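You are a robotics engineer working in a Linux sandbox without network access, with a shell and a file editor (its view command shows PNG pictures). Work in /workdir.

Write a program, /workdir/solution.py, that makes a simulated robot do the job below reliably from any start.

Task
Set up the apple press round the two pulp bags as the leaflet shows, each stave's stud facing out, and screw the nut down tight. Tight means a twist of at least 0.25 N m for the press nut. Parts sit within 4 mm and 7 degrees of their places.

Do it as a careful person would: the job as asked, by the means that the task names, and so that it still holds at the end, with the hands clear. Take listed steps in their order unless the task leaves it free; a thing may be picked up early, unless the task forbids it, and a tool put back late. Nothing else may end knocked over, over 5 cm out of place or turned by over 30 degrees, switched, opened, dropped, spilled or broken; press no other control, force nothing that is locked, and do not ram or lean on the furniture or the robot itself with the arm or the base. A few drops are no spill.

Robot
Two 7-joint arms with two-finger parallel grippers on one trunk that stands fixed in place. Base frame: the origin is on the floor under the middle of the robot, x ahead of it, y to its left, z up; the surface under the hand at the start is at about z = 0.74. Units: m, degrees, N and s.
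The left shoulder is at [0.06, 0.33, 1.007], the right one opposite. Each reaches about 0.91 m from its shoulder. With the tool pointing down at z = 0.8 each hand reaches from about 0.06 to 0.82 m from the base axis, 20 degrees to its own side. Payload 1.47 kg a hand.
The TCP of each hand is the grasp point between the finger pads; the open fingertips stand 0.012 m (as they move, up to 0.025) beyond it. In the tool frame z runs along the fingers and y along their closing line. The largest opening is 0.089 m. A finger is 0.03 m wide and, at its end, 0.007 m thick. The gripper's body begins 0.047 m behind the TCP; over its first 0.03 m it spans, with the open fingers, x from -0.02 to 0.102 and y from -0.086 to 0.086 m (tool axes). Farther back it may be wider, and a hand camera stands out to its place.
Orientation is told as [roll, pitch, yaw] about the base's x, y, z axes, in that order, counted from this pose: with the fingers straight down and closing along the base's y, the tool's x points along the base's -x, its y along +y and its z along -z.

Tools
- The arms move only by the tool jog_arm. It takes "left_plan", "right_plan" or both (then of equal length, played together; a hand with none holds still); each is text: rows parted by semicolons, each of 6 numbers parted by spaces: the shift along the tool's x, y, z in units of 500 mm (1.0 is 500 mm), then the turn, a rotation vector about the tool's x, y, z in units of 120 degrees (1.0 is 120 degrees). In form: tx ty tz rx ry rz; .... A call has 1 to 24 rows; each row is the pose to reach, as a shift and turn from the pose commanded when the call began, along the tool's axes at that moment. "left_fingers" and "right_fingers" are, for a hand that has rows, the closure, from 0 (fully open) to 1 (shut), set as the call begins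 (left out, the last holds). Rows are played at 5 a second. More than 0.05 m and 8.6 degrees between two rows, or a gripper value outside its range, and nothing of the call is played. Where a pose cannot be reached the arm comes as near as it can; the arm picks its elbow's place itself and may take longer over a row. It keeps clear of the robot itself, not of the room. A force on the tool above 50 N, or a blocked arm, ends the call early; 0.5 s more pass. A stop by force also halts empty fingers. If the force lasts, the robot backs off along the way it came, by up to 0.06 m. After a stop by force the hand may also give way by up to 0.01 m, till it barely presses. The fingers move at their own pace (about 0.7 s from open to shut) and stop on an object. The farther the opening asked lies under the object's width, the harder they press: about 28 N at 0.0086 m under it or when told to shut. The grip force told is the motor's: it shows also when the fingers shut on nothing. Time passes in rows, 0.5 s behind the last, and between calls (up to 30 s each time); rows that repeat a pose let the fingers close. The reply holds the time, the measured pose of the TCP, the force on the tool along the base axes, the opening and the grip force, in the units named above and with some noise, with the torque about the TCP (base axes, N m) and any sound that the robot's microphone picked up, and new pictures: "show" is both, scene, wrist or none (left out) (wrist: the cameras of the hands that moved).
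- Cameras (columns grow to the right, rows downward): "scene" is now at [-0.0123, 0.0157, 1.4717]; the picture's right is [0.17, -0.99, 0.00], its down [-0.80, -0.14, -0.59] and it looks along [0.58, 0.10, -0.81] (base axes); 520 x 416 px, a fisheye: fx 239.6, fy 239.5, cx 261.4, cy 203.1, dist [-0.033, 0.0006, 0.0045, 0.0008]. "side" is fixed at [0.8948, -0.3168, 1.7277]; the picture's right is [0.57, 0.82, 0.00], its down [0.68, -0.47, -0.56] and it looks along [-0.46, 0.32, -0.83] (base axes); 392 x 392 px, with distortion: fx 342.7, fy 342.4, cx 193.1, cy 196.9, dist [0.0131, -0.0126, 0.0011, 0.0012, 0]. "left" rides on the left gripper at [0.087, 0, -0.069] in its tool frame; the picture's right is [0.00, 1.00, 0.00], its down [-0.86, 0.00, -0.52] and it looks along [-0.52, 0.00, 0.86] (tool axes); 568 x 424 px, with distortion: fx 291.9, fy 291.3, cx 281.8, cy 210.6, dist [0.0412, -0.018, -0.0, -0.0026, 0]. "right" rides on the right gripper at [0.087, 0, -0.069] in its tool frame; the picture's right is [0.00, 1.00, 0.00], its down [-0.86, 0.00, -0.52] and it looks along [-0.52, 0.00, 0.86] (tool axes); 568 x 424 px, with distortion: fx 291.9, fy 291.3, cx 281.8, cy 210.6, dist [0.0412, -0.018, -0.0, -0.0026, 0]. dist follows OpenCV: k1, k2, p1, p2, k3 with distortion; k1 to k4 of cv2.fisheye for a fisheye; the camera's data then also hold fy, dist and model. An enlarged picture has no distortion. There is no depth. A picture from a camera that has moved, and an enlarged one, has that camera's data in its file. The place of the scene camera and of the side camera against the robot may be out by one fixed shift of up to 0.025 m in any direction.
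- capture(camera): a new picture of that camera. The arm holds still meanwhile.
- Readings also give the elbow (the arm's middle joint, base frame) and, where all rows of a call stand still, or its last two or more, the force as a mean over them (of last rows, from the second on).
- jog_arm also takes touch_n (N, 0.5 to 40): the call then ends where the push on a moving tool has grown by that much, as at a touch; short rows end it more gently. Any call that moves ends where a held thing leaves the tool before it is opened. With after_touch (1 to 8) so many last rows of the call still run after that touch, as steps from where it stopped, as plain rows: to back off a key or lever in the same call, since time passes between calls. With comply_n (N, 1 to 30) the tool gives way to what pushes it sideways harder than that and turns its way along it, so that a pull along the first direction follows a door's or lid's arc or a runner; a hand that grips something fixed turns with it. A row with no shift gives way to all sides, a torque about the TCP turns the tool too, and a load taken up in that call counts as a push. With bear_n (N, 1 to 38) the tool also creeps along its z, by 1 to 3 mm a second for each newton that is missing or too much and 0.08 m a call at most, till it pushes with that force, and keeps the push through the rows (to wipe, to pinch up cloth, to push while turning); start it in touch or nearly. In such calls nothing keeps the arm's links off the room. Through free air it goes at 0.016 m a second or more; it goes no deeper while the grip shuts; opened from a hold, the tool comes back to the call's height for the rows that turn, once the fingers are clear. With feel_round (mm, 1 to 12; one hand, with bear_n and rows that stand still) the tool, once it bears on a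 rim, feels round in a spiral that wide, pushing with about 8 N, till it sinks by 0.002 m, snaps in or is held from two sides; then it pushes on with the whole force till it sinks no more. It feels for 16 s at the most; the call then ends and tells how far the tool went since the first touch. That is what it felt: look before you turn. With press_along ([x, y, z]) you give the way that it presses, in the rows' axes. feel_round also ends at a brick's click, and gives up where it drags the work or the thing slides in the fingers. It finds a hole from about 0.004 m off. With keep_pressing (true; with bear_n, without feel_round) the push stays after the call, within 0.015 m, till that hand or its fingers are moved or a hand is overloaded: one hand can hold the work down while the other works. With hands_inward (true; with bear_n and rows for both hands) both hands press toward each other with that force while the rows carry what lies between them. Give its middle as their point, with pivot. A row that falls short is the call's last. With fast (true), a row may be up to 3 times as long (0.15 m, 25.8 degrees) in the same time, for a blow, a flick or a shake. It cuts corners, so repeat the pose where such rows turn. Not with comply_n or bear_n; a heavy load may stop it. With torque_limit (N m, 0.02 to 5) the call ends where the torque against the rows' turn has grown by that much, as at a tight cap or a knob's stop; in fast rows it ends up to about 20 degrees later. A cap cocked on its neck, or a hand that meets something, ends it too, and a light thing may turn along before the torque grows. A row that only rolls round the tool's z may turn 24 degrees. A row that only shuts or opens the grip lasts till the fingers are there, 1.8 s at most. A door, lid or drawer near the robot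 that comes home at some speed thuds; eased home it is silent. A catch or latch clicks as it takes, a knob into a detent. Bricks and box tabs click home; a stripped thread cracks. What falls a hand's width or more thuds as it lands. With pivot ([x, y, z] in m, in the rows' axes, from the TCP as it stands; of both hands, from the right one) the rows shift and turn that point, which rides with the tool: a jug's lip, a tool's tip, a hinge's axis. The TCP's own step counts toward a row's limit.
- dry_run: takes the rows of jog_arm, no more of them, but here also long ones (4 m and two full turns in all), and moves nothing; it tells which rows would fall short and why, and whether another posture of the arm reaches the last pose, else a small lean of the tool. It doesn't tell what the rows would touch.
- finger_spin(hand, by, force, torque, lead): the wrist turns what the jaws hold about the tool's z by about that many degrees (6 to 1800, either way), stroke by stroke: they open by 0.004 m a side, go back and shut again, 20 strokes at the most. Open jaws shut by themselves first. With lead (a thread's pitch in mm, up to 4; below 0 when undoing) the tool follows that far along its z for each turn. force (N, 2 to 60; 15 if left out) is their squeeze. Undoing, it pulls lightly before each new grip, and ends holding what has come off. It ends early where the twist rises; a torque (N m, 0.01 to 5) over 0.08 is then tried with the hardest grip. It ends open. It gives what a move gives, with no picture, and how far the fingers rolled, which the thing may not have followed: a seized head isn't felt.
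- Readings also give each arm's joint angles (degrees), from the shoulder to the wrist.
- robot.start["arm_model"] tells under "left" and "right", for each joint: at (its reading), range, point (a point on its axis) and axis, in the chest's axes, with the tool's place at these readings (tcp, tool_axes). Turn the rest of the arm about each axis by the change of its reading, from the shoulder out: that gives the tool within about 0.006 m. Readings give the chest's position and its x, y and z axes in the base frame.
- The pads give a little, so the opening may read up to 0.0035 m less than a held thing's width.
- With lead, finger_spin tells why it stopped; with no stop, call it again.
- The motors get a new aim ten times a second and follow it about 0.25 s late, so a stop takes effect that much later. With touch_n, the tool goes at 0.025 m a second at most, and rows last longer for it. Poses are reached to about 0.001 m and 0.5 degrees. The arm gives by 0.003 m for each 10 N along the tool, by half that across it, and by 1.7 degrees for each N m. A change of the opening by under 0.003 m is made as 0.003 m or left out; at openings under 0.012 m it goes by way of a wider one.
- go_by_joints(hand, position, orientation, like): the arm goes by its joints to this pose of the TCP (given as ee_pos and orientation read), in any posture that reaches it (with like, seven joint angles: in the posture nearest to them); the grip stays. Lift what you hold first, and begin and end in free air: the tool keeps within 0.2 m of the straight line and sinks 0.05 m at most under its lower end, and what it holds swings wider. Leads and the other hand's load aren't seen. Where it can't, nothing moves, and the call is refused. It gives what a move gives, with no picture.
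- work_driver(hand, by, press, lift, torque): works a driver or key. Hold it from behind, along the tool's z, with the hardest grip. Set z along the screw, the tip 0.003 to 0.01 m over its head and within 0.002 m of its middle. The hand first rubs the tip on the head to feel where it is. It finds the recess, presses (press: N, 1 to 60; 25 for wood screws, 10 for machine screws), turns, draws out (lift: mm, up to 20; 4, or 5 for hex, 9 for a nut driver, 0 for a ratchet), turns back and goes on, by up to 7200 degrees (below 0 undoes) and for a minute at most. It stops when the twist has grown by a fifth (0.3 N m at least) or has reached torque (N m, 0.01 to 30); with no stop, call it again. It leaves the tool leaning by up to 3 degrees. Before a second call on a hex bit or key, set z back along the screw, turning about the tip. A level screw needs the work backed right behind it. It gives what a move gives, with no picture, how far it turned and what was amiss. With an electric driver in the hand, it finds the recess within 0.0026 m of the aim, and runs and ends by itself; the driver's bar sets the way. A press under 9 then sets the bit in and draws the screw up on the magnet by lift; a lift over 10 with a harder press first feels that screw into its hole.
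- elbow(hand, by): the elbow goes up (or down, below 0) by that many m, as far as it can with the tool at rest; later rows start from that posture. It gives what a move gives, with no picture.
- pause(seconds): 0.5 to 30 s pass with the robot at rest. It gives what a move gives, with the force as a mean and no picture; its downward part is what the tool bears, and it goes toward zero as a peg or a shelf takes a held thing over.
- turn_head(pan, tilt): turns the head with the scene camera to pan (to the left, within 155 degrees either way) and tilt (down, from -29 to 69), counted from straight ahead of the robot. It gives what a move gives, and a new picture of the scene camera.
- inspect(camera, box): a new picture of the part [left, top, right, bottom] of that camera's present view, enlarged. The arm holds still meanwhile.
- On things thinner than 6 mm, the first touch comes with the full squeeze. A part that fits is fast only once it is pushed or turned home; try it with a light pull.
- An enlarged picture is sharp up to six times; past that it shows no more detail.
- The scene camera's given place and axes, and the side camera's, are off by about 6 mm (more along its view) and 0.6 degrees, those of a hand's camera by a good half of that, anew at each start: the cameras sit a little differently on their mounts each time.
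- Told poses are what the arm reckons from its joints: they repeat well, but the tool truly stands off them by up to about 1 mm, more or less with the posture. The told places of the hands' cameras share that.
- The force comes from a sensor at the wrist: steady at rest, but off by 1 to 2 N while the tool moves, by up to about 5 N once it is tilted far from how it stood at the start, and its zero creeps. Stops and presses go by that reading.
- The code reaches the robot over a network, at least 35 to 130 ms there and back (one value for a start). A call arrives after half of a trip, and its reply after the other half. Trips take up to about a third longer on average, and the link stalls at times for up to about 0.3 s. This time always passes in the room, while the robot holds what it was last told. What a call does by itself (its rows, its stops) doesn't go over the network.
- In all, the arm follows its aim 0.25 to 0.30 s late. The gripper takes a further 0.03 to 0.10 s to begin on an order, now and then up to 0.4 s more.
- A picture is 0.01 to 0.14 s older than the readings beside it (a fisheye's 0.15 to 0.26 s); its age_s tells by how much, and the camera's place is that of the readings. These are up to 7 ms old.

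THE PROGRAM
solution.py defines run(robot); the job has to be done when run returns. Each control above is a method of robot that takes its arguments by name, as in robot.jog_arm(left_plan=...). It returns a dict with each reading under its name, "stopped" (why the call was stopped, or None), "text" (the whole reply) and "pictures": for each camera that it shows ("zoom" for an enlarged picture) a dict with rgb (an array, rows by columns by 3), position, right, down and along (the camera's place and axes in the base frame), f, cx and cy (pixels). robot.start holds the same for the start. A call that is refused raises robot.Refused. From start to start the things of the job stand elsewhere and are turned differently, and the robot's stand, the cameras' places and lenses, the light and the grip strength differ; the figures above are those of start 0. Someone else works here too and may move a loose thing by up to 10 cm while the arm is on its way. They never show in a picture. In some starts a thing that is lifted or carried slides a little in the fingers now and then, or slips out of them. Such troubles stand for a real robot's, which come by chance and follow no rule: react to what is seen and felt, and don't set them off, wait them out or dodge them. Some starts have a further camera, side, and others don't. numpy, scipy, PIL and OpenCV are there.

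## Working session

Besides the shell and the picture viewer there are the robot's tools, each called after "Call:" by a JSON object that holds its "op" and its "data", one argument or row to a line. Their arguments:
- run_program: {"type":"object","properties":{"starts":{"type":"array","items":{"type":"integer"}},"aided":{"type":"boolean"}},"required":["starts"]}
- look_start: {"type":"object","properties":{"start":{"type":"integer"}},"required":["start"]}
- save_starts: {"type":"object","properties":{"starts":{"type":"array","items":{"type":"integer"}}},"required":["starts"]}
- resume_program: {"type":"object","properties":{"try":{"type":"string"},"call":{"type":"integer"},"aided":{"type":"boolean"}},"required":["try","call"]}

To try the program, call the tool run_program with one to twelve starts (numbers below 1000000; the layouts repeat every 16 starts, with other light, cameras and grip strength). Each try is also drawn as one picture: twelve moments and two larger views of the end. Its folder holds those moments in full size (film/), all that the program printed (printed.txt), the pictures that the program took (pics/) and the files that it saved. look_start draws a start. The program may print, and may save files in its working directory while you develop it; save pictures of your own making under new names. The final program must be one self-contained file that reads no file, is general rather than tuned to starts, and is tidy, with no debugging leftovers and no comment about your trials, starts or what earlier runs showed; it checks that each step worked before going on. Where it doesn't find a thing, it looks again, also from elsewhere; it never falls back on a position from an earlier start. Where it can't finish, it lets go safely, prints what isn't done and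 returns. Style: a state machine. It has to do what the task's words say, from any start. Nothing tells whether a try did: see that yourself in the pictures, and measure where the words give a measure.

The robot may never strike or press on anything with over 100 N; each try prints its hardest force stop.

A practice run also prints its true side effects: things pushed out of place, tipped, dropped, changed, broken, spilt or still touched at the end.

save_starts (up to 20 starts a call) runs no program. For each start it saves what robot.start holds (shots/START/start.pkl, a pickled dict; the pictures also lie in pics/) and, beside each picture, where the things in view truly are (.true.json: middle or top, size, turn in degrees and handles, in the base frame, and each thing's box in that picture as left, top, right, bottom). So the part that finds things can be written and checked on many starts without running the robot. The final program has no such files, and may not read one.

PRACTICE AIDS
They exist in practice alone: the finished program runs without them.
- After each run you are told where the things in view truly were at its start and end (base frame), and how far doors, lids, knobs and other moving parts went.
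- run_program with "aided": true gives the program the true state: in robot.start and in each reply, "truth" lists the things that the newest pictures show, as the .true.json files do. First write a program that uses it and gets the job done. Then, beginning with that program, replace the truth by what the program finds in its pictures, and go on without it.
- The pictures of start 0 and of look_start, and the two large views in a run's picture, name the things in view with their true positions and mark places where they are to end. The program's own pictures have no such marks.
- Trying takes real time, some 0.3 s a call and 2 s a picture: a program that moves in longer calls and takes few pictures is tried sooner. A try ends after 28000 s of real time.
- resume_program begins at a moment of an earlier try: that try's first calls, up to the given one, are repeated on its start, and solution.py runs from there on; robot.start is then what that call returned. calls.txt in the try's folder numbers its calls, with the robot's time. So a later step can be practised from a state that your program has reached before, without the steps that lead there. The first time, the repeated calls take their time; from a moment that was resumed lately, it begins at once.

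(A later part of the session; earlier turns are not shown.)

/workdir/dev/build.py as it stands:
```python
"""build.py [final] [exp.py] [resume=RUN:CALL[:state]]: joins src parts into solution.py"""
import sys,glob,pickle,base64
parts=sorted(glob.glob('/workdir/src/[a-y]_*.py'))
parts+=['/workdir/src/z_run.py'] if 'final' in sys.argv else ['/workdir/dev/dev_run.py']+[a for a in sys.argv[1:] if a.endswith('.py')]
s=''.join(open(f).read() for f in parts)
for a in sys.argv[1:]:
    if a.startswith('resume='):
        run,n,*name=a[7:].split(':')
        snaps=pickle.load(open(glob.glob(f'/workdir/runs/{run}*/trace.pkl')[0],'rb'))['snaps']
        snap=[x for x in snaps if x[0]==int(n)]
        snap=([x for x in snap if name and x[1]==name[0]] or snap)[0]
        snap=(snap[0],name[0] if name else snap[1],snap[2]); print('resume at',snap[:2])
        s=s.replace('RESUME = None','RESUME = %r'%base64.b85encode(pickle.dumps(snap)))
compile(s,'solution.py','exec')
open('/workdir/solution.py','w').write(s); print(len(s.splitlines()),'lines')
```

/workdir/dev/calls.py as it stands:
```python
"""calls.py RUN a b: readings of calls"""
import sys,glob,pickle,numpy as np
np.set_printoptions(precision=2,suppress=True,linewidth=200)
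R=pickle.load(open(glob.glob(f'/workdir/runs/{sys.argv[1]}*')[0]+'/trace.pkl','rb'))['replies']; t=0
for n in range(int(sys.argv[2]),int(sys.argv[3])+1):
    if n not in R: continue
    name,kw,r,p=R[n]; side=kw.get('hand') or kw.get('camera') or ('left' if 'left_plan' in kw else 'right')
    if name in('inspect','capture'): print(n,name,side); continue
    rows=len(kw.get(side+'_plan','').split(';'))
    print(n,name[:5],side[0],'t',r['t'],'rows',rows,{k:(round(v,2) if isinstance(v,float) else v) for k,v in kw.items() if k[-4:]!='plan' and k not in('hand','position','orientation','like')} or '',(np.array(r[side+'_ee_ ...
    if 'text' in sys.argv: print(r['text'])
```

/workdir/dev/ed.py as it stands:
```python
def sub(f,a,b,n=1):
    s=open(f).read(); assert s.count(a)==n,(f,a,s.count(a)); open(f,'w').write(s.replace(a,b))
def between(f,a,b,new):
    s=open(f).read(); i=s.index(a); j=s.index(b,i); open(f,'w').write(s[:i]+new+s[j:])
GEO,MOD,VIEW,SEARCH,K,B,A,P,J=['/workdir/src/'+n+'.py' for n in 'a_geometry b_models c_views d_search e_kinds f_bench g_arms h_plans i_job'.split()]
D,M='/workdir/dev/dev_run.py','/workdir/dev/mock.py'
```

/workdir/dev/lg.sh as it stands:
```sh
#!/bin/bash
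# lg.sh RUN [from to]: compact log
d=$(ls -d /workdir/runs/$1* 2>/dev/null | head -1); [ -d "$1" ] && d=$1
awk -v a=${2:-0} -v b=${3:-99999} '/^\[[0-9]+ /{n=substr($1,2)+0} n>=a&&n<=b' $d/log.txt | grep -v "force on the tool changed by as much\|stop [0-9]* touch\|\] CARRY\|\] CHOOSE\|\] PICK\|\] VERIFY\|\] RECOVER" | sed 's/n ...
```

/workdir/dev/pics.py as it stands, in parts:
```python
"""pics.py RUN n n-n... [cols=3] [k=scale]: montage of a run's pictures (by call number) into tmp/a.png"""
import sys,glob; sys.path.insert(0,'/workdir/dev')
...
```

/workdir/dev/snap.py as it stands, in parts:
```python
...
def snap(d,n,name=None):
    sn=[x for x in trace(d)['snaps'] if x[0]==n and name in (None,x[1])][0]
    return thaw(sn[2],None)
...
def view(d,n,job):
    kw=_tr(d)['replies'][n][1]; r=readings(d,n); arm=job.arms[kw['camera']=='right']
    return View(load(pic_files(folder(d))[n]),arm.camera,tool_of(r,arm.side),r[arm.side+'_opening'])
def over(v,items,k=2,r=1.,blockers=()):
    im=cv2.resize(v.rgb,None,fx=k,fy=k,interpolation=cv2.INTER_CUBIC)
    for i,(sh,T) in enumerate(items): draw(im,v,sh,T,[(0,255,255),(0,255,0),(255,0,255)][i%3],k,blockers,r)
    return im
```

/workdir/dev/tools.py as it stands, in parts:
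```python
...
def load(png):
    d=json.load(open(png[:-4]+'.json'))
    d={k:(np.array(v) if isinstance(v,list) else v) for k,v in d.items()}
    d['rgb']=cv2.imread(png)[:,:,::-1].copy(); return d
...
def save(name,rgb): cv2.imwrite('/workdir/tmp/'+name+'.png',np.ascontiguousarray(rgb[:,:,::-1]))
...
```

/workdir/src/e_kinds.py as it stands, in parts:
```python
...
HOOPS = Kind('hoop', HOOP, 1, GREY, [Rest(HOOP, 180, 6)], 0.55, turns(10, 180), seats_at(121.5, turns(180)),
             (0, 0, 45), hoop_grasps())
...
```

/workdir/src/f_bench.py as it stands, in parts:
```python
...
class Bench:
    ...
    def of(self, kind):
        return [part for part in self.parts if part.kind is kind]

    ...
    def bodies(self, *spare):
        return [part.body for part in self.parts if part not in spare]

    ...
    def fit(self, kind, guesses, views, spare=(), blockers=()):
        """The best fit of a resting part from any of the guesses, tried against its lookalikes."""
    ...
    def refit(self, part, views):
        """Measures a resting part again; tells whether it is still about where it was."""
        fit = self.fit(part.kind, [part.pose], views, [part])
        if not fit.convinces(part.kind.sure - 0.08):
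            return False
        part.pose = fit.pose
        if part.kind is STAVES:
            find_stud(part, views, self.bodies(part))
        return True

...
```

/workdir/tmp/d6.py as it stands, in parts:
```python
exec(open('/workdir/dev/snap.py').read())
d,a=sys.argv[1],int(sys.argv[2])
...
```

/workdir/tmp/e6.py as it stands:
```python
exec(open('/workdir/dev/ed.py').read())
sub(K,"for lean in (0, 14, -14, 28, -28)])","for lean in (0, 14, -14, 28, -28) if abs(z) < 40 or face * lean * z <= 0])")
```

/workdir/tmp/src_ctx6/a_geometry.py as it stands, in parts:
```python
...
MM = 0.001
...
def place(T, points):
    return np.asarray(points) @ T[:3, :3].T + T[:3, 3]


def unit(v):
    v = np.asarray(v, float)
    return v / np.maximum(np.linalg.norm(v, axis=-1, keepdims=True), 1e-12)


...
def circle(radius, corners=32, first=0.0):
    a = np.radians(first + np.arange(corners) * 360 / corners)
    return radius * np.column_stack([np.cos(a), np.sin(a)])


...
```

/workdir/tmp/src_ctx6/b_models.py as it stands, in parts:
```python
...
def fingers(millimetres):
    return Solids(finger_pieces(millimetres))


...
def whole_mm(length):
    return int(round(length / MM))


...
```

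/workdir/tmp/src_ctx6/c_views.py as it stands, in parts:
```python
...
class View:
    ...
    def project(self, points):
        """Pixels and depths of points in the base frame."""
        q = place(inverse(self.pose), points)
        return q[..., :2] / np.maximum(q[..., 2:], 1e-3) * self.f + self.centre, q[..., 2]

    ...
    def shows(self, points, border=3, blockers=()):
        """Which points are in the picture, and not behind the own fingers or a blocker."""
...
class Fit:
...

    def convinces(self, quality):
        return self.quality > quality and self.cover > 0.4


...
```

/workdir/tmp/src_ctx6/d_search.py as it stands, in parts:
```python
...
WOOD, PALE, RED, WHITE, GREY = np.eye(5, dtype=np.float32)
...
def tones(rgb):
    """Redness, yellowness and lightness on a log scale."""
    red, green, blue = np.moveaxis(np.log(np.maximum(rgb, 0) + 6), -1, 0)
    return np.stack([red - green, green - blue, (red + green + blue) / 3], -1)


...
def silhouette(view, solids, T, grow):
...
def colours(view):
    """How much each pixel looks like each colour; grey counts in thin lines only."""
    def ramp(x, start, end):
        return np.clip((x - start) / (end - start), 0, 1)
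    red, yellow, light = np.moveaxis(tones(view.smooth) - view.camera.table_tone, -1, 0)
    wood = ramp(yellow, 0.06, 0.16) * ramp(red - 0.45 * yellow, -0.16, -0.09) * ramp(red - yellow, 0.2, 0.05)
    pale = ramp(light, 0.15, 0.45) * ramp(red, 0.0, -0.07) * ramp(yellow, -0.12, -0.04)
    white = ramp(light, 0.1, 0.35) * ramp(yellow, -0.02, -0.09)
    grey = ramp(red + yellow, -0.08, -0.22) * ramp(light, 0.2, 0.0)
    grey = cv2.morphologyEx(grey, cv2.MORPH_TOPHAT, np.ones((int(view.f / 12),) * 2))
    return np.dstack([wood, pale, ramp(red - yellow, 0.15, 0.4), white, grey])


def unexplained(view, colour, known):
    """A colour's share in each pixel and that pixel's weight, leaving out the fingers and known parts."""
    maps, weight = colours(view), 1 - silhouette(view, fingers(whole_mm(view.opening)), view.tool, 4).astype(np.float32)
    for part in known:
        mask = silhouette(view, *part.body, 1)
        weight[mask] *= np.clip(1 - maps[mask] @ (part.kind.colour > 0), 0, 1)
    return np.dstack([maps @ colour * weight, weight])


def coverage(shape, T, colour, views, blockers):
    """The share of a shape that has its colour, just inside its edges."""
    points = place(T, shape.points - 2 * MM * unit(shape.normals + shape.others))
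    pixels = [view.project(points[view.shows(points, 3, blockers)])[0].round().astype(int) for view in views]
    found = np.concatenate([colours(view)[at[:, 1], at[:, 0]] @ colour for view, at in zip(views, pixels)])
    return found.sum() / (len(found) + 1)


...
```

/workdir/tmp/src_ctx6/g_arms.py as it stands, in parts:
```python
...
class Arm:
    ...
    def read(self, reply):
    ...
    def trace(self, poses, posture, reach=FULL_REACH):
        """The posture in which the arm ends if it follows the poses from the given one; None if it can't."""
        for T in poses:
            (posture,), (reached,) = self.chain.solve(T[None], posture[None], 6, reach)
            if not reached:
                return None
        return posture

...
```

```bash
cd /workdir; cat > tmp/h1.py <<'E'
exec(open('/workdir/dev/snap.py').read())
def raw_grey(view):
    def ramp(x,a,b): return np.clip((x-a)/(b-a),0,1)
    red,yellow,light=np.moveaxis(tones(view.smooth)-view.camera.table_tone,-1,0)
    return ramp(red+yellow,-0.08,-0.22)*ramp(light,0.2,0.0), red,yellow,light
ims=[]
for run,n0,n in (('020',386,388),('020',411,412),('020',411,413)):
    try:
        job=snap(run,n0,'look'); v=view(run,n,job)
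    except Exception as e: print(run,n,repr(e)); continue
    h=job.bench.of(HOOPS)[0]
    f=job.bench.fit(HOOPS,[h.pose],[v],[h])
    pts=place(f.pose,HOOP.points-2*MM*unit(HOOP.normals+HOOP.others))
    at=v.project(pts[v.shows(pts,3,job.bench.bodies(h))])[0].round().astype(int)
    g,r,y,l=raw_grey(v)
    print(n,f.quality,f.cover,g[at[:,1],at[:,0]].mean(),len(at),v.f)
    im=over(v,[(HOOP,f.pose)],1)
    for p in at: cv2.circle(im,tuple(map(int,p)),1,(255,0,0),-1)
    ims.append(np.hstack([im,np.dstack([g*255]*3).astype(np.uint8)]))
from PIL import Image
w=max(i.shape[1] for i in ims)
Image.fromarray(np.vstack([np.pad(i,((0,0),(0,w-i.shape[1]),(0,0))) for i in ims])).save('tmp/a.png')
E
python3 dev/calls.py 020 386 390;python3 dev/calls.py 020 410 413; python3 tmp/h1.py
```

```text
387 go_by l t 728.4 rows 1  [ 538.9   16.9 1012.4] [ -0.4 -20.7  72. ] F [0.2 0.  0.5] M [-0.01  0.09  0.  ] w 0.0199 
388 go_by l t 729.9 rows 1  [404.  -95.8 886.9] [ 0.2 -0.4 85.3] F [ 0.3 -0.1 -0.1] M [-0.01  0.07  0.01] w 0.0199 
389 inspect left
390 jog_a l t 732.4 rows 7 {'left_fingers': 0.7} [404.9 -95.3 797.1] [ 0.   0.4 85.3] F [0.2 0.5 0.2] M [-0.07  0.06  0.  ] w 0.0269 
410 pause r t 766.9 rows 1 {'seconds': 2} [ 320.6 -509.2 1067.3] [ -5.8  30.5 177.7] F [0.  0.7 0.4] M [-0.05 -0.01 -0.01] w 0.0441 
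411 inspect left
412 inspect left
413 pause r t 769.3 rows 1 {'seconds': 0.5} [ 320.6 -509.3 1067.3] [ -5.8  30.5 177.7] F [-0.2  0.9  0.3] M [-0.08 -0.04 -0.03] w 0.0441 
020 388 KeyError('camera')
412 0.7265980928290188 0.22539796 0.45538744 144 294.1
020 413 KeyError('camera')
```

```bash
cd /workdir; sed -i "s/(('020',386,388),('020',411,412),('020',411,413))/(('020',386,389),('020',411,412))/" tmp/h1.py; python3 tmp/h1.py
```

```text
389 0.7134831613205747 0.42272952 0.60711086 260 294.1
412 0.7265980928290188 0.22539796 0.45538744 144 294.1
```

View /workdir/tmp/a.png

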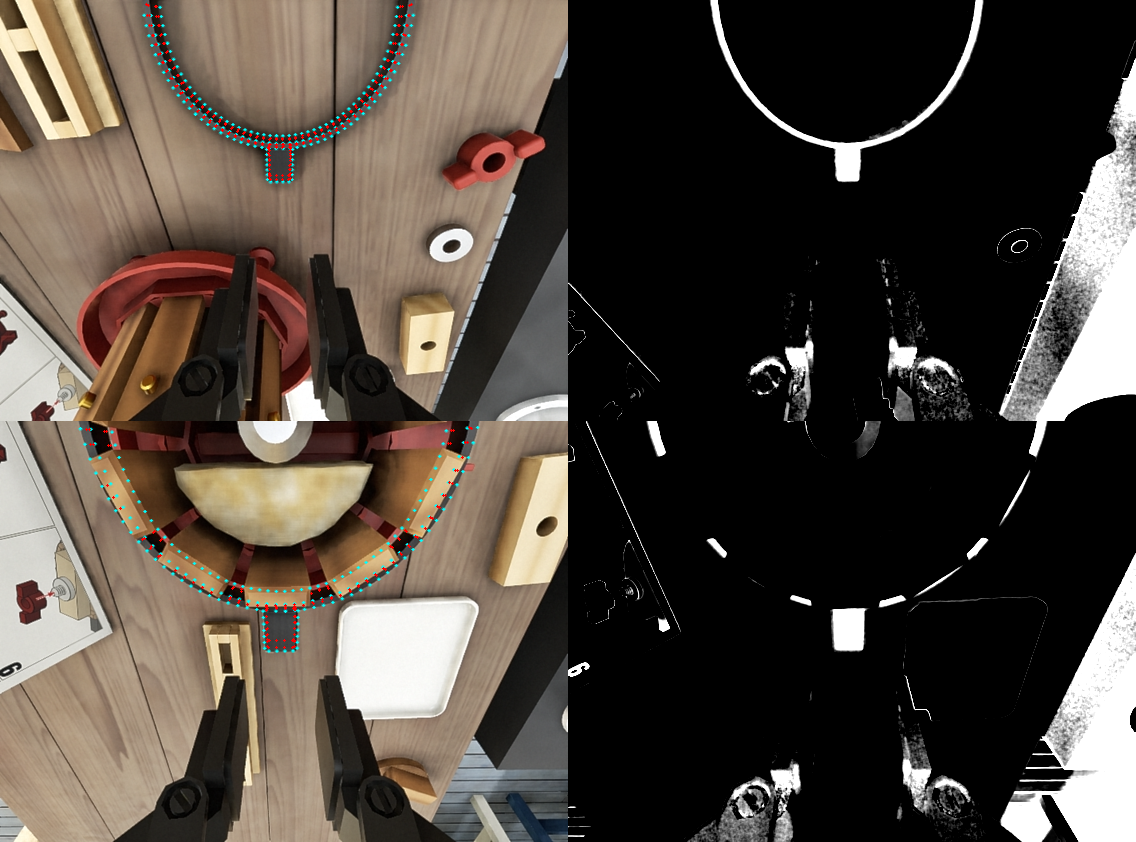

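```bash
cd /workdir; cat > tmp/e.py <<'E'
exec(open('dev/ed.py').read())
sub(SEARCH,'''    """How much each pixel looks like each colour; grey counts in thin lines only."""''','''    """How much each pixel looks like each colour."""''')
sub(SEARCH,'''    grey = cv2.morphologyEx(grey, cv2.MORPH_TOPHAT, np.ones((int(view.f / 12),) * 2))
''','')
between(SEARCH,'def unexplained','def coverage','''def unexplained(view, colour, known):
    """A colour's share in each pixel and that pixel's weight, leaving out the fingers and known parts.

    Grey counts in thin lines only.
    """
    maps = colours(view)
    share, weight = maps @ colour, np.float32(~silhouette(view, fingers(whole_mm(view.opening)), view.tool, 4))
    if colour is GREY:
        share = cv2.morphologyEx(share, cv2.MORPH_TOPHAT, np.ones((int(view.f / 12),) * 2))
    for part in known:
        mask = silhouette(view, *part.body, 1)
        weight[mask] *= np.clip(1 - maps[mask] @ (part.kind.colour > 0), 0, 1)
    return np.dstack([share * weight, weight])


''')
sub(VIEW,'''    def convinces(self, quality):
        return self.quality > quality and self.cover > 0.4''','''    def convinces(self, quality, cover=0.4):
        return self.quality > quality and self.cover > cover''')
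sub(B,'''        if not fit.convinces(part.kind.sure - 0.08):''','''        if not fit.convinces(part.kind.sure - 0.08) and not fit.convinces(part.kind.sure, 0.25):''')
E
python3 tmp/e.py; python3 dev/build.py exp/hoop.py resume=014_start0:386
```

```text
resume at (386, 'choose')
2372 lines
```

Call:
{"op": "resume_program", "data": {
  "try": "014_start0",
  "call": 386,
  "aided": true
}}

```text
start 0: the program ran to its end; ended at 812 s after 55 calls; force stops 0; side effects: none; picture: runs/021_start0/film.png
truly, at the start (base frame, m): pulp bag middle [0.353, 0.3, 0.784], turned 92.0 degrees; half plate middle [0.303, 0.46, 0.761], turned -116.0 degrees; pulp bag middle [0.356, 0.218, 0.784], turned -88.0 degrees; half plate middle [0.607, -0.177, 0.761], turned 3.0 degrees; stave middle [0.501, 0.514, 0.746], turned 130.0 degrees; stave middle [0.471, 0.278, 0.746], turned -21.0 degrees; stave middle [0.389, 0.399, 0.746], turned 171.0 degrees; stave middle [0.332, 0.376, 0.75], turned -13.0 degrees; stave middle [0.629, 0.168, 0.746], turned 159.0 degrees; stave middle [0.597, -0.288, 0.746], turned 174.0 degrees; stave middle [0.437, -0.445, 0.746], turned 49.0 degrees; stave middle [0.382, -0.443, 0.746], turned 45.0 degrees; stave middle [0.442, -0.191, 0.759], turned 76.0 degrees; stave middle [0.426, -0.374, 0.748], turned 80.0 degrees; press hoop middle [0.397, -0.186, 0.748], turned 85.0 degrees; bridge block middle [0.269, 0.107, 0.752], turned -85.0 degrees
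truly, at the end (base frame, m): pulp bag middle [0.487, 0.079, 0.816], turned 90.0 degrees; half plate middle [0.303, 0.46, 0.761], turned -116.0 degrees; pulp bag middle [0.486, 0.019, 0.816], turned -90.0 degrees; half plate middle [0.607, -0.177, 0.761], turned 3.0 degrees; stave middle [0.486, 0.115, 0.832], turned -180.0 degrees; stave middle [0.543, 0.069, 0.832], turned 108.0 degrees; stave middle [0.449, 0.001, 0.832], turned -36.0 degrees; stave middle [0.484, -0.011, 0.832], turned 0.0 degrees; stave middle [0.427, 0.069, 0.832], turned -108.0 degrees; stave middle [0.524, 0.103, 0.832], turned 144.0 degrees; stave middle [0.547, 0.03, 0.832], turned 71.0 degrees; stave middle [0.521, 0.001, 0.832], turned 36.0 degrees; stave middle [0.423, 0.029, 0.832], turned -72.0 degrees; stave middle [0.446, 0.102, 0.832], turned -144.0 degrees; press hoop middle [0.484, 0.052, 0.801], turned 90.0 degrees; bridge block middle [0.269, 0.107, 0.752], turned -85.0 degrees
VERIFY: the hoop does not sit right
```

```bash
cd /workdir; W=170 dev/lg.sh 021 | tail -50
```

```text
[386 t=727,1] LOOK Pick l hoop at [397 -186 748] tip [0 91 26] z [-0. 0. -1.] o0.027 way 2
 refit hoop True q 0.713 c 0.61 n 170 [-0.1 -0.1 -0.5 0. -0. -0.2]
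 ease [-0.1 0.1 -0.4 0.1 -0.1 0.3] [0.2 0.3 0.4]
 grip 17.9 [0.2 0.6 1.3] [-0.1 0.7 0.3]
[393 t=738,2] SEAT Placing l hoop at [398 -186 867] tip [485 141 888] z [0. 0. -1.] o0.028 seat 0
 load hoop q 0.666 n 141 [-0. -0.1 -0. 0.4 0.2 -0.1]
 press press base q 0.735 n 105 [-0.4 -0. 0. -0. 0. -0.1]
 TRIAL (0, 0)
 feel False [-0.3 0.2 0.8 -0.1 0. -0.1] [0.2 0.4 -2.1] [0.19 0.04 0.01]
 settle 124.865 151.1 [0. 0.] [0.2 0. -2.8 0.23 0.04 0. ]
 settle 124.065 150.3 [0. 0.] [0.4 0. -2.7 0.24 0.07 0. ]
 settle 123.065 149.3 [0. 0.] [0.1 0. -2.7 0.24 0.02 0. ]
 settle 122.524 148.6 [-0.1 0.1] [0. 0.3 -0.7 0.16 0.12 -0.01]
 settle 122.424 148.5 [-0.1 0.1] [0. 0.2 -0.6 0.17 0.11 -0.02]
 settle 122.044 148.6 [0.2 0.3] [0.3 -0.2 -0.3 0.1 0.08 -0.01]
 settle 122.044 148.6 [0.2 0.3] [0.3 -0.1 -0.2 0.09 0.07 -0.01]
 settle 122.143 148.7 [0.2 0.5] [0.5 -0.3 -0.4 0.07 -0.13 0.02]
 settle 122.043 148.6 [0.2 0.4] [0.4 -0.1 -0.6 0.05 -0.04 0. ]
 settle 122.043 148.6 [0.2 0.4] [0.4 -0.2 -0.7 0.06 -0.02 0. ]
 settle 121.884 148.6 [0.3 0.3] [0.1 0.2 2.2 -0.26 -0.01 -0.01]
 settle 122.044 148.6 [0.2 0.3] [0.2 -0.1 0.1 -0.02 0.01 -0.03]
 TRUTH [([484, 50, 870], 90.0, 0)] stave tilts [0, 0, 0, 0, 1, 0, 0, 0, 0, 0]
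 seated hoop True q 0.765 n 94 [-0.4 0.1 0.7 -0.6 0.2 -0.1]
 TRUTH [([484, 50, 870], 90.0, 0)] stave tilts [0, 0, 0, 0, 0, 0, 0, 0, 0, 0]
[416 t=773,3] LOOK Pick l hoop at [485 50 869] tip [0 91 26] z [0. 0. -1.] o0.027 way 2
 refit hoop True q 0.755 c 0.509 n 94 [-0.5 -0.1 0.6 -0. 0. -0.2]
 ease [-0. 0.2 0.6 -0.1 0.2 -0. ] [0. 0.1 0.8]
 grip 17.9 [0. 0.1 0.9] [-0.2 0.8 0.4]
[420 t=782,3] SEAT Placing l hoop at [484 50 929] tip [485 141 887] z [-0. -0. -1.] o0.028 seat 0
 load hoop q 0.623 n 140 [-0.1 1.2 0.4 -1.2 0.1 0.1]
 press press base q 0.759 n 105 [0.1 -0.1 -0.1 -0. 0. -0.1]
 TRIAL (0, 0)
 feel False [-0.1 0.4 -0.4 -0.1 0. -0.2] [0.1 0.2 -2. ] [0.22 0.03 0. ]
 settle 125.68 153.4 [0.1 0.1] [-0.1 0.2 -2.7 0.2 -0.02 -0.01]
 settle 124.58 152.3 [0.1 0.1] [-0.2 -0.3 -2.8 0.28 -0.03 0. ]
 settle 123.68 151.4 [0.1 0.1] [-0.1 -0.1 -2.8 0.25 -0.01 0. ]
 settle 122.78 150.5 [0.1 0.1] [-0.1 -0.1 -2.7 0.24 -0.01 0. ]
 settle 121.68 149.4 [0.1 0.1] [-0.1 0.2 -2.7 0.19 -0.01 0. ]
 settle 121.848 149.1 [-0.2 0.1] [-0.4 0.2 -0.6 0.05 -0.01 -0.01]
 settle 121.848 149.1 [-0.2 0.1] [-0.3 0.2 -0.4 0.04 -0.01 -0.01]
 TRUTH [([485, 48, 870], 90.0, 1)] stave tilts [0, 0, 1, 0, 0, 0, 0, 0, 0, 0]
 seated hoop False q 0.3 n 93 [0.5 -1.1 -0.1 -0.5 -0. -1. ]
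 seated hoop False q 0.326 n 475 [0.3 0.3 -1.9 1.6 -0.3 -1.2]
 SETBACK the hoop does not sit right
[441 t=812,4] SURVEY 
END 441 811.8 4.121
```

```bash
cd /workdir; python3 dev/calls.py 021 422 441; cat > tmp/h2.py <<'E'
import sys,glob,pickle,numpy as np
R=pickle.load(open(glob.glob(f'/workdir/runs/{sys.argv[1]}*')[0]+'/trace.pkl','rb'))['replies']
last=None
for n in range(int(sys.argv[2]),int(sys.argv[3])+1):
    if n not in R: continue
    t=R[n][2].get('truth') or []
    h=[x for x in t if 'hoop' in x['name']]; s=[x for x in t if x['name']=='stave']
    if not h or len(s)<10: continue
    c=np.array([x['centre'] for x in s])[:,:2]*1000; m=np.array([485,50.])
    a=np.degrees(np.arctan2(*(c-m).T[::-1]))%360; o=np.argsort(a)
    line=f"{(np.array(h[0]['centre'])*1000).round(1)} {h[0]['tilt']} r {np.linalg.norm(c-m,axis=1)[o].round(1)} tilt {[s[i]['tilt'] for i in o]}"
    if line!=last: print(n,line)
    last=line
E
python3 tmp/h2.py 021 386 441; ls runs/021_start0/pics | tail -12
```

```text
422 inspect left
423 jog_a l t 785.3 rows 3  [485.3 139.  933.9] [ 0.1 -1.1 89.9] F [-0.2  0.5 -2.3] M [0.18 0.   0.  ] w 0.0179 
424 jog_a l t 788.9 rows 14 {'touch_n': 3} [484.7 139.1 894.2] [ 0.1 -1.1 89.9] F [ 0.1  0.2 -2. ] M [0.22 0.03 0.  ] w 0.0179 
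425 jog_a l t 790.4 rows 4  [484.9 139.1 894.3] [ 0.1 -1.1 89.9] F [ 0.   0.3 -1.9] M [0.19 0.02 0.  ] w 0.0179 
426 jog_a l t 791.8 rows 4  [484.9 139.2 893.4] [ 0.1 -1.1 89.9] F [-0.1  0.5 -2. ] M [ 0.16  0.   -0.01] w 0.0179 
427 jog_a l t 793.3 rows 4  [485.  139.3 892.3] [ 0.1 -1.1 89.9] F [-0.2  0.  -2.1] M [ 0.24 -0.01  0.  ] w 0.0179 
428 jog_a l t 794.8 rows 4  [485.2 139.2 891.4] [ 0.1 -1.1 89.9] F [-0.1  0.2 -2.1] M [0.21 0.01 0.  ] w 0.0179 
429 jog_a l t 796.3 rows 4  [485.1 139.4 890.5] [ 0.1 -1.1 89.9] F [-0.1  0.2 -2. ] M [0.2  0.01 0.  ] w 0.0179 
430 jog_a l t 797.7 rows 4  [485.3 138.4 889.4] [ 0.1 -1.1 89.9] F [-0.1  0.5 -2. ] M [0.15 0.01 0.  ] w 0.0179 
431 jog_a l t 799.2 rows 4  [485.5 138.5 889.1] [ 0.1 -0.8 89.9] F [-0.4  0.5  0.1] M [ 0.01  0.01 -0.01] w 0.0179 
432 jog_a l t 800.7 rows 4  [485.4 138.5 889.1] [ 0.1 -0.8 89.9] F [-0.3  0.5  0.3] M [ 0.    0.01 -0.01] w 0.0179 
433 jog_a l t 801.8 rows 1 {'left_fingers': 0.69} [485.3 138.7 888.1] [-0.4 -0.9 89.9] F [-0.4  0.4  0.5] M [-0.06 -0.05 -0.01] w 0.0277 
434 jog_a l t 804.2 rows 8  [485.6 138.5 948.1] [ 0.  -1.2 89.9] F [-0.2  0.6  0.1] M [-0.08  0.    0.  ] w 0.0277 
435 pause r t 806.8 rows 1 {'seconds': 2} [ 320.7 -509.5 1067.5] [ -5.8  30.5 177.7] F [0.  1.  0.2] M [-0.08 -0.01 -0.03] w 0.0441 
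436 inspect left
437 go_by l t 808.6 rows 1  [ 440.1  130.8 1018.5] [ 19.7  33.9 158.6] F [ 0.   0.8 -0.1] M [-0.09  0.04 -0.05] w 0.0277 
438 inspect left
439 go_by l t 810.4 rows 1  [ 459.7   37.1 1042.3] [ -9.6   8.  116. ] F [0.2 0.2 0.4] M [-0.03  0.06 -0.01] w 0.0277 
440 inspect left
441 pause r t 811.8 rows 1 {'seconds': 0.5} [ 320.7 -509.7 1067.5] [ -5.8  30.5 177.7] F [-0.1  0.7  0.2] M [-0.06 -0.05  0.01] w 0.0441 
387 [ 397. -186.  748.] 0 r [65.5 64.4 65.  65.  65.5 64.5 65.2 65.  64.4 64.8] tilt [0, 0, 0, 0, 0, 0, 0, 0, 0, 0]
393 [ 397. -186.  867.] 0 r [65.5 64.4 65.  65.  65.5 64.5 65.2 65.  64.4 64.8] tilt [0, 0, 0, 0, 0, 0, 0, 0, 0, 0]
394 [ 476.   -9. 1055.] 1 r [65.5 64.4 65.  65.  65.5 64.5 65.2 65.  64.4 64.8] tilt [0, 0, 0, 0, 0, 0, 0, 0, 0, 0]
395 [484.  50. 929.] 0 r [65.5 64.4 65.  65.  65.5 64.5 65.2 65.  64.4 64.8] tilt [0, 0, 0, 0, 0, 0, 0, 0, 0, 0]
396 [486.  49. 914.] 0 r [65.5 64.4 65.  65.  65.5 64.5 65.2 65.  64.4 64.8] tilt [0, 0, 0, 0, 0, 0, 0, 0, 0, 0]
398 [485.  50. 914.] 1 r [65.5 64.4 65.  65.  65.5 64.5 65.2 65.  64.4 64.8] tilt [0, 0, 0, 0, 0, 0, 0, 0, 0, 0]
399 [485.  50. 874.] 0 r [65.5 64.4 65.  65.  65.5 64.5 65.2 65.  64.4 64.8] tilt [0, 0, 0, 0, 0, 0, 0, 0, 0, 0]
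401 [485.  51. 873.] 0 r [65.5 64.4 65.  65.  65.5 64.5 65.2 65.  64.4 64.8] tilt [0, 0, 0, 0, 0, 0, 0, 0, 0, 0]
402 [484.  51. 872.] 0 r [65.5 64.4 65.  65.  65.5 64.5 65.2 65.  64.4 64.8] tilt [0, 0, 0, 0, 0, 0, 0, 0, 0, 0]
403 [485.  50. 871.] 0 r [65.5 64.4 65.  65.  65.5 64.5 65.2 65.  64.4 64.8] tilt [0, 0, 0, 0, 0, 0, 0, 0, 0, 0]
405 [484.  50. 870.] 0 r [65.5 64.4 65.  65.  65.5 64.5 65.2 65.  64.4 64.8] tilt [0, 0, 0, 0, 0, 0, 0, 0, 0, 0]
406 [484.  50. 870.] 0 r [65.5 64.4 65.  65.8 65.5 64.5 65.2 65.  64.4 64.8] tilt [0, 0, 0, 0, 0, 0, 0, 0, 0, 0]
408 [485.  50. 870.] 0 r [65.5 64.4 65.  65.  65.5 64.5 65.2 65.  64.4 64.8] tilt [0, 0, 0, 0, 0, 0, 0, 0, 0, 0]
411 [485.  50. 870.] 0 r [65.5 64.4 65.  64.4 65.5 64.5 65.2 65.  65.  65.1] tilt [0, 0, 0, 0, 0, 0, 0, 0, 0, 0]
412 [484.  50. 870.] 0 r [65.5 64.4 65.  65.  65.5 64.5 65.2 65.  64.4 64.8] tilt [0, 0, 0, 0, 1, 0, 0, 0, 0, 0]
413 [484.  50. 870.] 0 r [65.5 64.4 65.  65.  65.5 64.5 65.2 65.  64.4 64.8] tilt [0, 0, 0, 0, 0, 0, 0, 0, 0, 0]
420 [484.  50. 929.] 0 r [65.5 64.4 65.  65.  65.5 64.5 65.2 65.  64.4 64.8] tilt [0, 0, 0, 0, 0, 0, 0, 0, 0, 0]
421 [484.  51. 914.] 0 r [65.5 64.4 65.  65.  65.5 64.5 65.2 65.  64.4 64.8] tilt [0, 0, 0, 0, 0, 0, 0, 0, 0, 0]
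423 [485.  49. 914.] 1 r [65.5 64.4 65.  65.  65.5 64.5 65.2 65.  64.4 64.8] tilt [0, 0, 0, 0, 0, 0, 0, 0, 0, 0]
424 [485.  49. 874.] 1 r [65.5 64.4 65.  65.  65.5 64.5 65.2 65.  64.4 64.8] tilt [0, 0, 0, 0, 0, 0, 0, 0, 0, 0]
426 [485.  49. 873.] 1 r [65.5 64.4 65.  65.  65.5 64.5 65.2 65.  64.4 64.8] tilt [0, 0, 0, 0, 0, 0, 0, 0, 0, 0]
427 [485.  49. 872.] 1 r [65.5 64.4 65.  65.  65.5 64.5 65.2 65.  64.4 64.8] tilt [0, 0, 0, 0, 0, 0, 0, 0, 0, 0]
428 [485.  49. 871.] 1 r [65.5 64.4 65.  65.  65.5 64.5 65.2 65.  64.4 64.8] tilt [0, 0, 0, 0, 0, 0, 0, 0, 0, 0]
429 [485.  49. 870.] 1 r [65.5 64.4 65.  65.  65.5 64.5 64.4 64.  64.4 64.8] tilt [0, 0, 0, 0, 0, 0, 1, 0, 0, 0]
430 [485.  48. 870.] 1 r [65.5 64.4 64.  64.4 65.5 64.2 64.4 65.  64.4 63.9] tilt [0, 0, 0, 0, 0, 0, 1, 0, 0, 0]
431 [485.  48. 870.] 1 r [65.5 64.4 64.  64.4 65.5 64.2 64.4 65.  64.4 64.8] tilt [0, 0, 0, 0, 0, 0, 1, 0, 0, 0]
432 [485.  48. 870.] 1 r [65.5 64.4 65.  64.4 65.5 64.2 64.4 65.  64.4 64.8] tilt [0, 0, 0, 0, 0, 0, 1, 0, 0, 0]
433 [484.  52. 801.] 0 r [61.  65.8 66.  65.8 61.  65.5 60.8 61.  60.8 65.1] tilt [4, 0, 1, 1, 5, 0, 5, 5, 5, 0]
434 [484.  52. 801.] 0 r [61.  65.8 65.  65.  61.  65.5 60.8 61.  60.8 65.1] tilt [4, 0, 0, 0, 5, 0, 5, 5, 5, 0]
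467_zoom.json
467_zoom.png
468_zoom.json
468_zoom.png
473_zoom.json
473_zoom.png
488_zoom.json
488_zoom.png
490_zoom.json
490_zoom.png
492_zoom.json
492_zoom.png
```

```bash
cd /workdir; python3 dev/calls.py 021 396 414 | cut -c1-150; python3 dev/calls.py 020 396 409| cut -c1-150; python3 dev/pics.py 021 422,436,438,440 2>&1 | tail -1; head -20 dev/pics.py
```

```text
396 jog_a l t 743.3 rows 5  [485.6 140.9 932.8] [-0.3 -0.1 89.8] F [-0.1  0.3 -2.3] M [0.19 0.   0.  ] w 0.0179 
397 inspect left
398 jog_a l t 744.6 rows 2  [484.3 140.9 932.8] [-0.4 -0.1 89.8] F [-0.1  0.6 -2.6] M [0.17 0.01 0.  ] w 0.0179 
399 jog_a l t 748.1 rows 14 {'touch_n': 3} [484.5 141.7 891.6] [-0.2  0.3 89.7] F [ 0.2  0.4 -2.1] M [0.19 0.04 0.01] w 0.0179 
400 jog_a l t 749.5 rows 4  [484.5 141.7 891.8] [-0.2  0.3 89.7] F [ 0.   0.4 -2.1] M [0.19 0.02 0.  ] w 0.0179 
401 jog_a l t 751.0 rows 4  [484.6 141.9 891.1] [-0.2  0.3 89.7] F [ 0.2  0.4 -2.3] M [0.18 0.06 0.  ] w 0.0179 
402 jog_a l t 752.5 rows 4  [484.7 142.1 890.3] [-0.2  0.3 89.7] F [ 0.4  0.4 -2.2] M [0.19 0.09 0.  ] w 0.0179 
403 jog_a l t 754.0 rows 4  [484.7 141.3 889.3] [-0.2  0.3 89.7] F [ 0.1  0.4 -2.2] M [0.19 0.04 0.  ] w 0.0179 
404 jog_a l t 755.4 rows 4  [484.9 141.4 888.6] [-0.1  0.4 89.7] F [ 0.   0.7 -0.2] M [ 0.11  0.14 -0.01] w 0.0179 
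405 jog_a l t 756.9 rows 4  [484.8 141.4 888.5] [-0.1  0.4 89.7] F [ 0.   0.6 -0.1] M [ 0.12  0.13 -0.02] w 0.0179 
406 jog_a l t 758.4 rows 4  [484.9 141.4 888.6] [ 0.1  0.1 89.7] F [0.3 0.2 0.2] M [ 0.05  0.1  -0.01] w 0.0179 
407 jog_a l t 759.9 rows 4  [484.9 141.4 888.6] [ 0.1  0.1 89.7] F [0.3 0.3 0.3] M [ 0.04  0.09 -0.01] w 0.0179 
408 jog_a l t 761.4 rows 4  [485.1 141.4 888.7] [ 0.3  0.1 89.7] F [0.5 0.1 0.1] M [ 0.02 -0.11  0.02] w 0.0179 
409 jog_a l t 762.9 rows 4  [485.1 141.4 888.6] [ 0.2  0.1 89.7] F [ 0.4  0.3 -0.1] M [ 0.   -0.02  0.  ] w 0.0179 
410 jog_a l t 764.4 rows 4  [485.1 141.4 888.6] [ 0.2  0.1 89.7] F [ 0.4  0.2 -0.2] M [0.01 0.   0.  ] w 0.0179 
411 jog_a l t 765.8 rows 4  [485.3 141.2 888.6] [ 0.1  0.  89.7] F [0.1 0.6 2.7] M [-0.31  0.01 -0.01] w 0.0179 
412 jog_a l t 767.3 rows 4  [484.8 141.3 888.6] [ 0.1  0.1 89.6] F [0.2 0.3 0.6] M [-0.07  0.03 -0.03] w 0.0179 
413 jog_a l t 768.4 rows 1 {'left_fingers': 0.69} [484.7 141.3 887.3] [ 0.2 -0.4 89.6] F [0.2 0.5 0.5] M [-0.07  0.05  0.  ] w 0.0277 
414 jog_a l t 770.7 rows 8  [484.7 141.6 948.2] [ 0.2 -0.4 89.6] F [-0.2  0.3  0.2] M [-0.05  0.    0.  ] w 0.0277 
396 jog_a l t 744.1 rows 5  [485.7 141.  933. ] [-0.2 -0.1 90.3] F [-0.1  0.3 -2.3] M [0.2  0.01 0.01] w 0.0179 
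397 inspect left
398 jog_a l t 745.5 rows 3  [485.2 141.5 931.9] [ 0.1  0.6 90.3] F [-0.1  0.2 -2.2] M [0.21 0.01 0.  ] w 0.0179 
399 jog_a l t 749.0 rows 14 {'touch_n': 3} [484.7 142.3 891. ] [ 0.5  0.8 89.8] F [-0.1  0.2 -2.1] M [0.21 0.   0.  ] w 0.0179 
400 jog_a l t 750.5 rows 4  [484.7 142.2 891.2] [ 0.5  0.8 89.8] F [-0.1  0.2 -2.3] M [ 0.22  0.   -0.01] w 0.0179 
401 jog_a l t 751.9 rows 4  [484.8 142.4 890.5] [ 0.5  0.8 89.8] F [ 0.1  0.2 -2.3] M [0.22 0.03 0.  ] w 0.0179 
402 jog_a l t 753.4 rows 4  [483.9 142.2 889.5] [ 0.5  0.8 89.8] F [-0.1  0.3 -2.4] M [0.2 0.  0. ] w 0.0179 
403 jog_a l t 754.9 rows 4  [484.  142.4 888.5] [ 0.5  0.8 89.8] F [-0.1  0.4 -2.2] M [0.2  0.01 0.  ] w 0.0179 
404 jog_a l t 756.4 rows 4  [484.  142.5 888. ] [ 0.4  0.9 89.8] F [ 0.1  0.3 -1.4] M [ 0.18 -0.03  0.  ] w 0.0179 
405 jog_a l t 757.9 rows 4  [484.4 141.7 888. ] [ 0.2  0.6 89.8] F [-0.3  0.9  0.4] M [ 0.12 -0.1   0.02] w 0.0179 
406 jog_a l t 759.3 rows 4  [484.4 141.8 888. ] [ 0.1  0.3 89.8] F [-0.4  0.9  0.5] M [ 0.12 -0.07  0.01] w 0.0179 
407 jog_a l t 760.8 rows 4  [484.4 141.8 888.1] [ 0.1  0.2 89.8] F [-0.3  0.7  0.6] M [-0.03  0.    0.  ] w 0.0179 
408 jog_a l t 761.9 rows 1 {'left_fingers': 0.69} [484.3 141.7 886.8] [ 0.1  0.2 89.8] F [-0.1  0.3  0.3] M [-0.05  0.02  0.  ] w 0.0277 
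409 jog_a l t 764.2 rows 8  [484.  141.6 947.5] [ 0.1  0.2 89.8] F [-0.2  0.5  0.1] M [-0.07  0.   -0.01] w 0.0277 
ValueError: invalid literal for int() with base 10: '422,436,438,440'
"""pics.py RUN n n-n... [cols=3] [k=scale]: montage of a run's pictures (by call number) into tmp/a.png"""
import sys,glob; sys.path.insert(0,'/workdir/dev')
from tools import *
d=glob.glob(f'/workdir/runs/{sys.argv[1]}*')[0]; cols=3; ims=[]; k=1; fs=pic_files(d)
for a in sys.argv[2:]:
    if a.startswith('cols='): cols=int(a[5:]); continue
    if a.startswith('k='): k=float(a[2:]); continue
    lo,hi=(list(map(int,a.split('-')))*2)[:2]
    for n,f in fs.items():
        if lo<=n<=hi:
            im=load(f)['rgb']; im=cv2.resize(im,None,fx=k,fy=k,interpolation=cv2.INTER_AREA) if k!=1 else im
            cv2.putText(im,str(n),(5,20),0,.6,(0,255,255),2); ims.append(im)
save('a',grid(ims,min(cols,len(ims))))
```

```bash
cd /workdir; cat > tmp/h3.py <<'E'
import sys,glob,pickle,numpy as np
np.set_printoptions(precision=2,suppress=True,linewidth=200)
R=pickle.load(open(glob.glob(f'/workdir/runs/{sys.argv[1]}*')[0]+'/trace.pkl','rb'))['replies']
for n in range(int(sys.argv[2]),int(sys.argv[3])+1):
    name,kw,r,p=R[n]
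    if name=='jog_arm': print(n,np.array(r['left_joint angles']),(np.array(r['left_ee_pos'])*1000).round(1),np.array(kw['left_plan'].split(';')[-1].split(),float)*[500,500,500,120,120,120])
print(R[int(sys.argv[3])][2]['text'][:1500])
E
python3 tmp/h3.py 021 423 433;  python3 tmp/h3.py 021 399 413 | head -15
```

```text
423 [ 23.8   1.7   0.8 120.4  -1.2  58.4 -64.8] [485.3 139.  933.9] [ 2.19 -0.28 -1.58  0.03 -1.13 -0.15]
424 [ 23.7   4.6   1.  124.   -1.3  51.9 -64.7] [484.7 139.1 894.2] [ 0.76  0.17 40.12  0.14 -0.03  0.25]
425 [ 23.7   4.6   0.9 123.9  -1.3  51.9 -64.7] [484.9 139.1 894.3] [0. 0. 0. 0. 0. 0.]
426 [ 23.7   4.7   0.9 124.   -1.3  51.8 -64.7] [484.9 139.2 893.4] [ 0.02 -0.    1.    0.    0.    0.  ]
427 [ 23.6   4.8   0.9 124.1  -1.3  51.6 -64.7] [485.  139.3 892.3] [ 0.02 -0.    1.    0.    0.    0.  ]
428 [ 23.6   4.9   0.9 124.1  -1.3  51.5 -64.7] [485.2 139.2 891.4] [ 0.02 -0.    1.    0.    0.    0.  ]
429 [ 23.6   5.    0.9 124.2  -1.3  51.3 -64.7] [485.1 139.4 890.5] [ 0.02 -0.    1.    0.    0.    0.  ]
430 [ 23.7   5.1   1.  124.2  -1.3  51.2 -64.6] [485.3 138.4 889.4] [ 0.02 -0.    1.    0.    0.    0.  ]
431 [ 23.6   5.2   1.  124.3  -1.   51.1 -64.9] [485.5 138.5 889.1] [ 0.02 -0.    1.    0.    0.    0.  ]
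432 [ 23.6   5.1   1.  124.3  -1.   51.  -65. ] [485.4 138.5 889.1] [ 0.   -0.    0.18  0.02 -0.09 -0.  ]
433 [ 23.7   4.9   1.  124.8  -1.4  50.3 -64.6] [485.3 138.7 888.1] [0. 0. 0. 0. 0. 0.]
t: 801.8
left_ee_pos: [0.4853, 0.1387, 0.8881]
left_orientation: [-0.4, -0.9, 89.9]
left_contact_force: [-0.4, 0.4, 0.5]
left_mean force: [-0.32, 0.48, 0.5]
left_moment: [-0.06, -0.05, -0.01]
left_opening: 0.0277
left_gripper_force: 0.1
left_joint angles: [23.7, 4.9, 1.0, 124.8, -1.4, 50.3, -64.6]
left_elbow: [0.131, 0.2978, 1.294]
right_ee_pos: [0.3207, -0.5095, 1.0675]
right_orientation: [-5.8, 30.5, 177.7]
right_contact_force: [-0.1, 1.0, 0.4]
right_mean force: [0.05, 0.84, 0.26]
right_moment: [-0.08, -0.01, -0.03]
right_opening: 0.0441
right_gripper_force: 0.0
right_joint angles: [-34.3, -50.0, -12.6, 148.1, 16.7, 62.8, -48.7]
right_elbow: [-0.105, -0.2309, 1.2351]
left joints allow a turn about the tool's z of: [110.0, -240.0]
chest position: [0.0001, 0.0001, 1.0069]
chest axes: [[1.0, 0.0, 0.0], [0.0, 1.0, 0.0], [0.0, 0.0, 1.0]]
head pan, tilt: [9.9, 54.1]
399 [ 24.1   4.1  -0.3 125.3   0.3  50.3 -66.7] [484.5 141.7 891.6] [-0.48 -0.06 40.43 -0.14  0.35  0.18]
400 [ 24.1   4.   -0.3 125.3   0.3  50.3 -66.7] [484.5 141.7 891.8] [0. 0. 0. 0. 0. 0.]
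401 [ 24.1   4.1  -0.3 125.4   0.3  50.2 -66.7] [484.6 141.9 891.1] [-0.01  0.    1.    0.    0.    0.  ]
402 [ 24.1   4.2  -0.3 125.5   0.3  50.  -66.7] [484.7 142.1 890.3] [-0.01  0.    1.    0.    0.    0.  ]
403 [ 24.2   4.3  -0.3 125.4   0.3  49.9 -66.6] [484.7 141.3 889.3] [-0.01  0.    1.    0.    0.    0.  ]
404 [ 24.1   4.5  -0.3 125.4   0.5  49.9 -66.9] [484.9 141.4 888.6] [-0.01  0.    1.    0.    0.    0.  ]
405 [ 24.1   4.4  -0.3 125.4   0.5  49.9 -66.9] [484.8 141.4 888.5] [-0.    0.    0.21 -0.21 -0.27 -0.  ]
406 [ 24.2   4.7  -0.3 125.1   0.2  50.3 -66.6] [484.9 141.4 888.6] [-0.    0.    0.18 -0.19 -0.28 -0.  ]
407 [ 24.2   4.7  -0.3 125.1   0.2  50.3 -66.6] [484.9 141.4 888.6] [-0.   -0.    0.09 -0.14 -0.17 -0.  ]
408 [ 24.1   4.8  -0.3 124.9   0.3  50.6 -66.7] [485.1 141.4 888.7] [-0.   -0.    0.06 -0.12 -0.15 -0.  ]
409 [ 24.1   4.7  -0.3 125.    0.2  50.4 -66.6] [485.1 141.4 888.6] [-0.   -0.    0.12  0.22 -0.12 -0.  ]
410 [ 24.1   4.7  -0.3 125.    0.2  50.4 -66.6] [485.1 141.4 888.6] [-0.   -0.    0.18  0.07 -0.08 -0.  ]
411 [ 24.2   4.8  -0.3 124.9   0.1  50.4 -66.5] [485.3 141.2 888.6] [-0.   -0.    0.21  0.03 -0.1  -0.  ]
412 [ 24.1   4.7  -0.3 125.1   0.2  50.3 -66.6] [484.8 141.3 888.6] [ 0.    0.   -0.66  0.02  0.45  0.  ]
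413 [ 24.3   4.9  -0.2 124.9  -0.4  50.6 -66.1] [484.7 141.3 887.3] [0. 0. 0. 0. 0. 0.]
```

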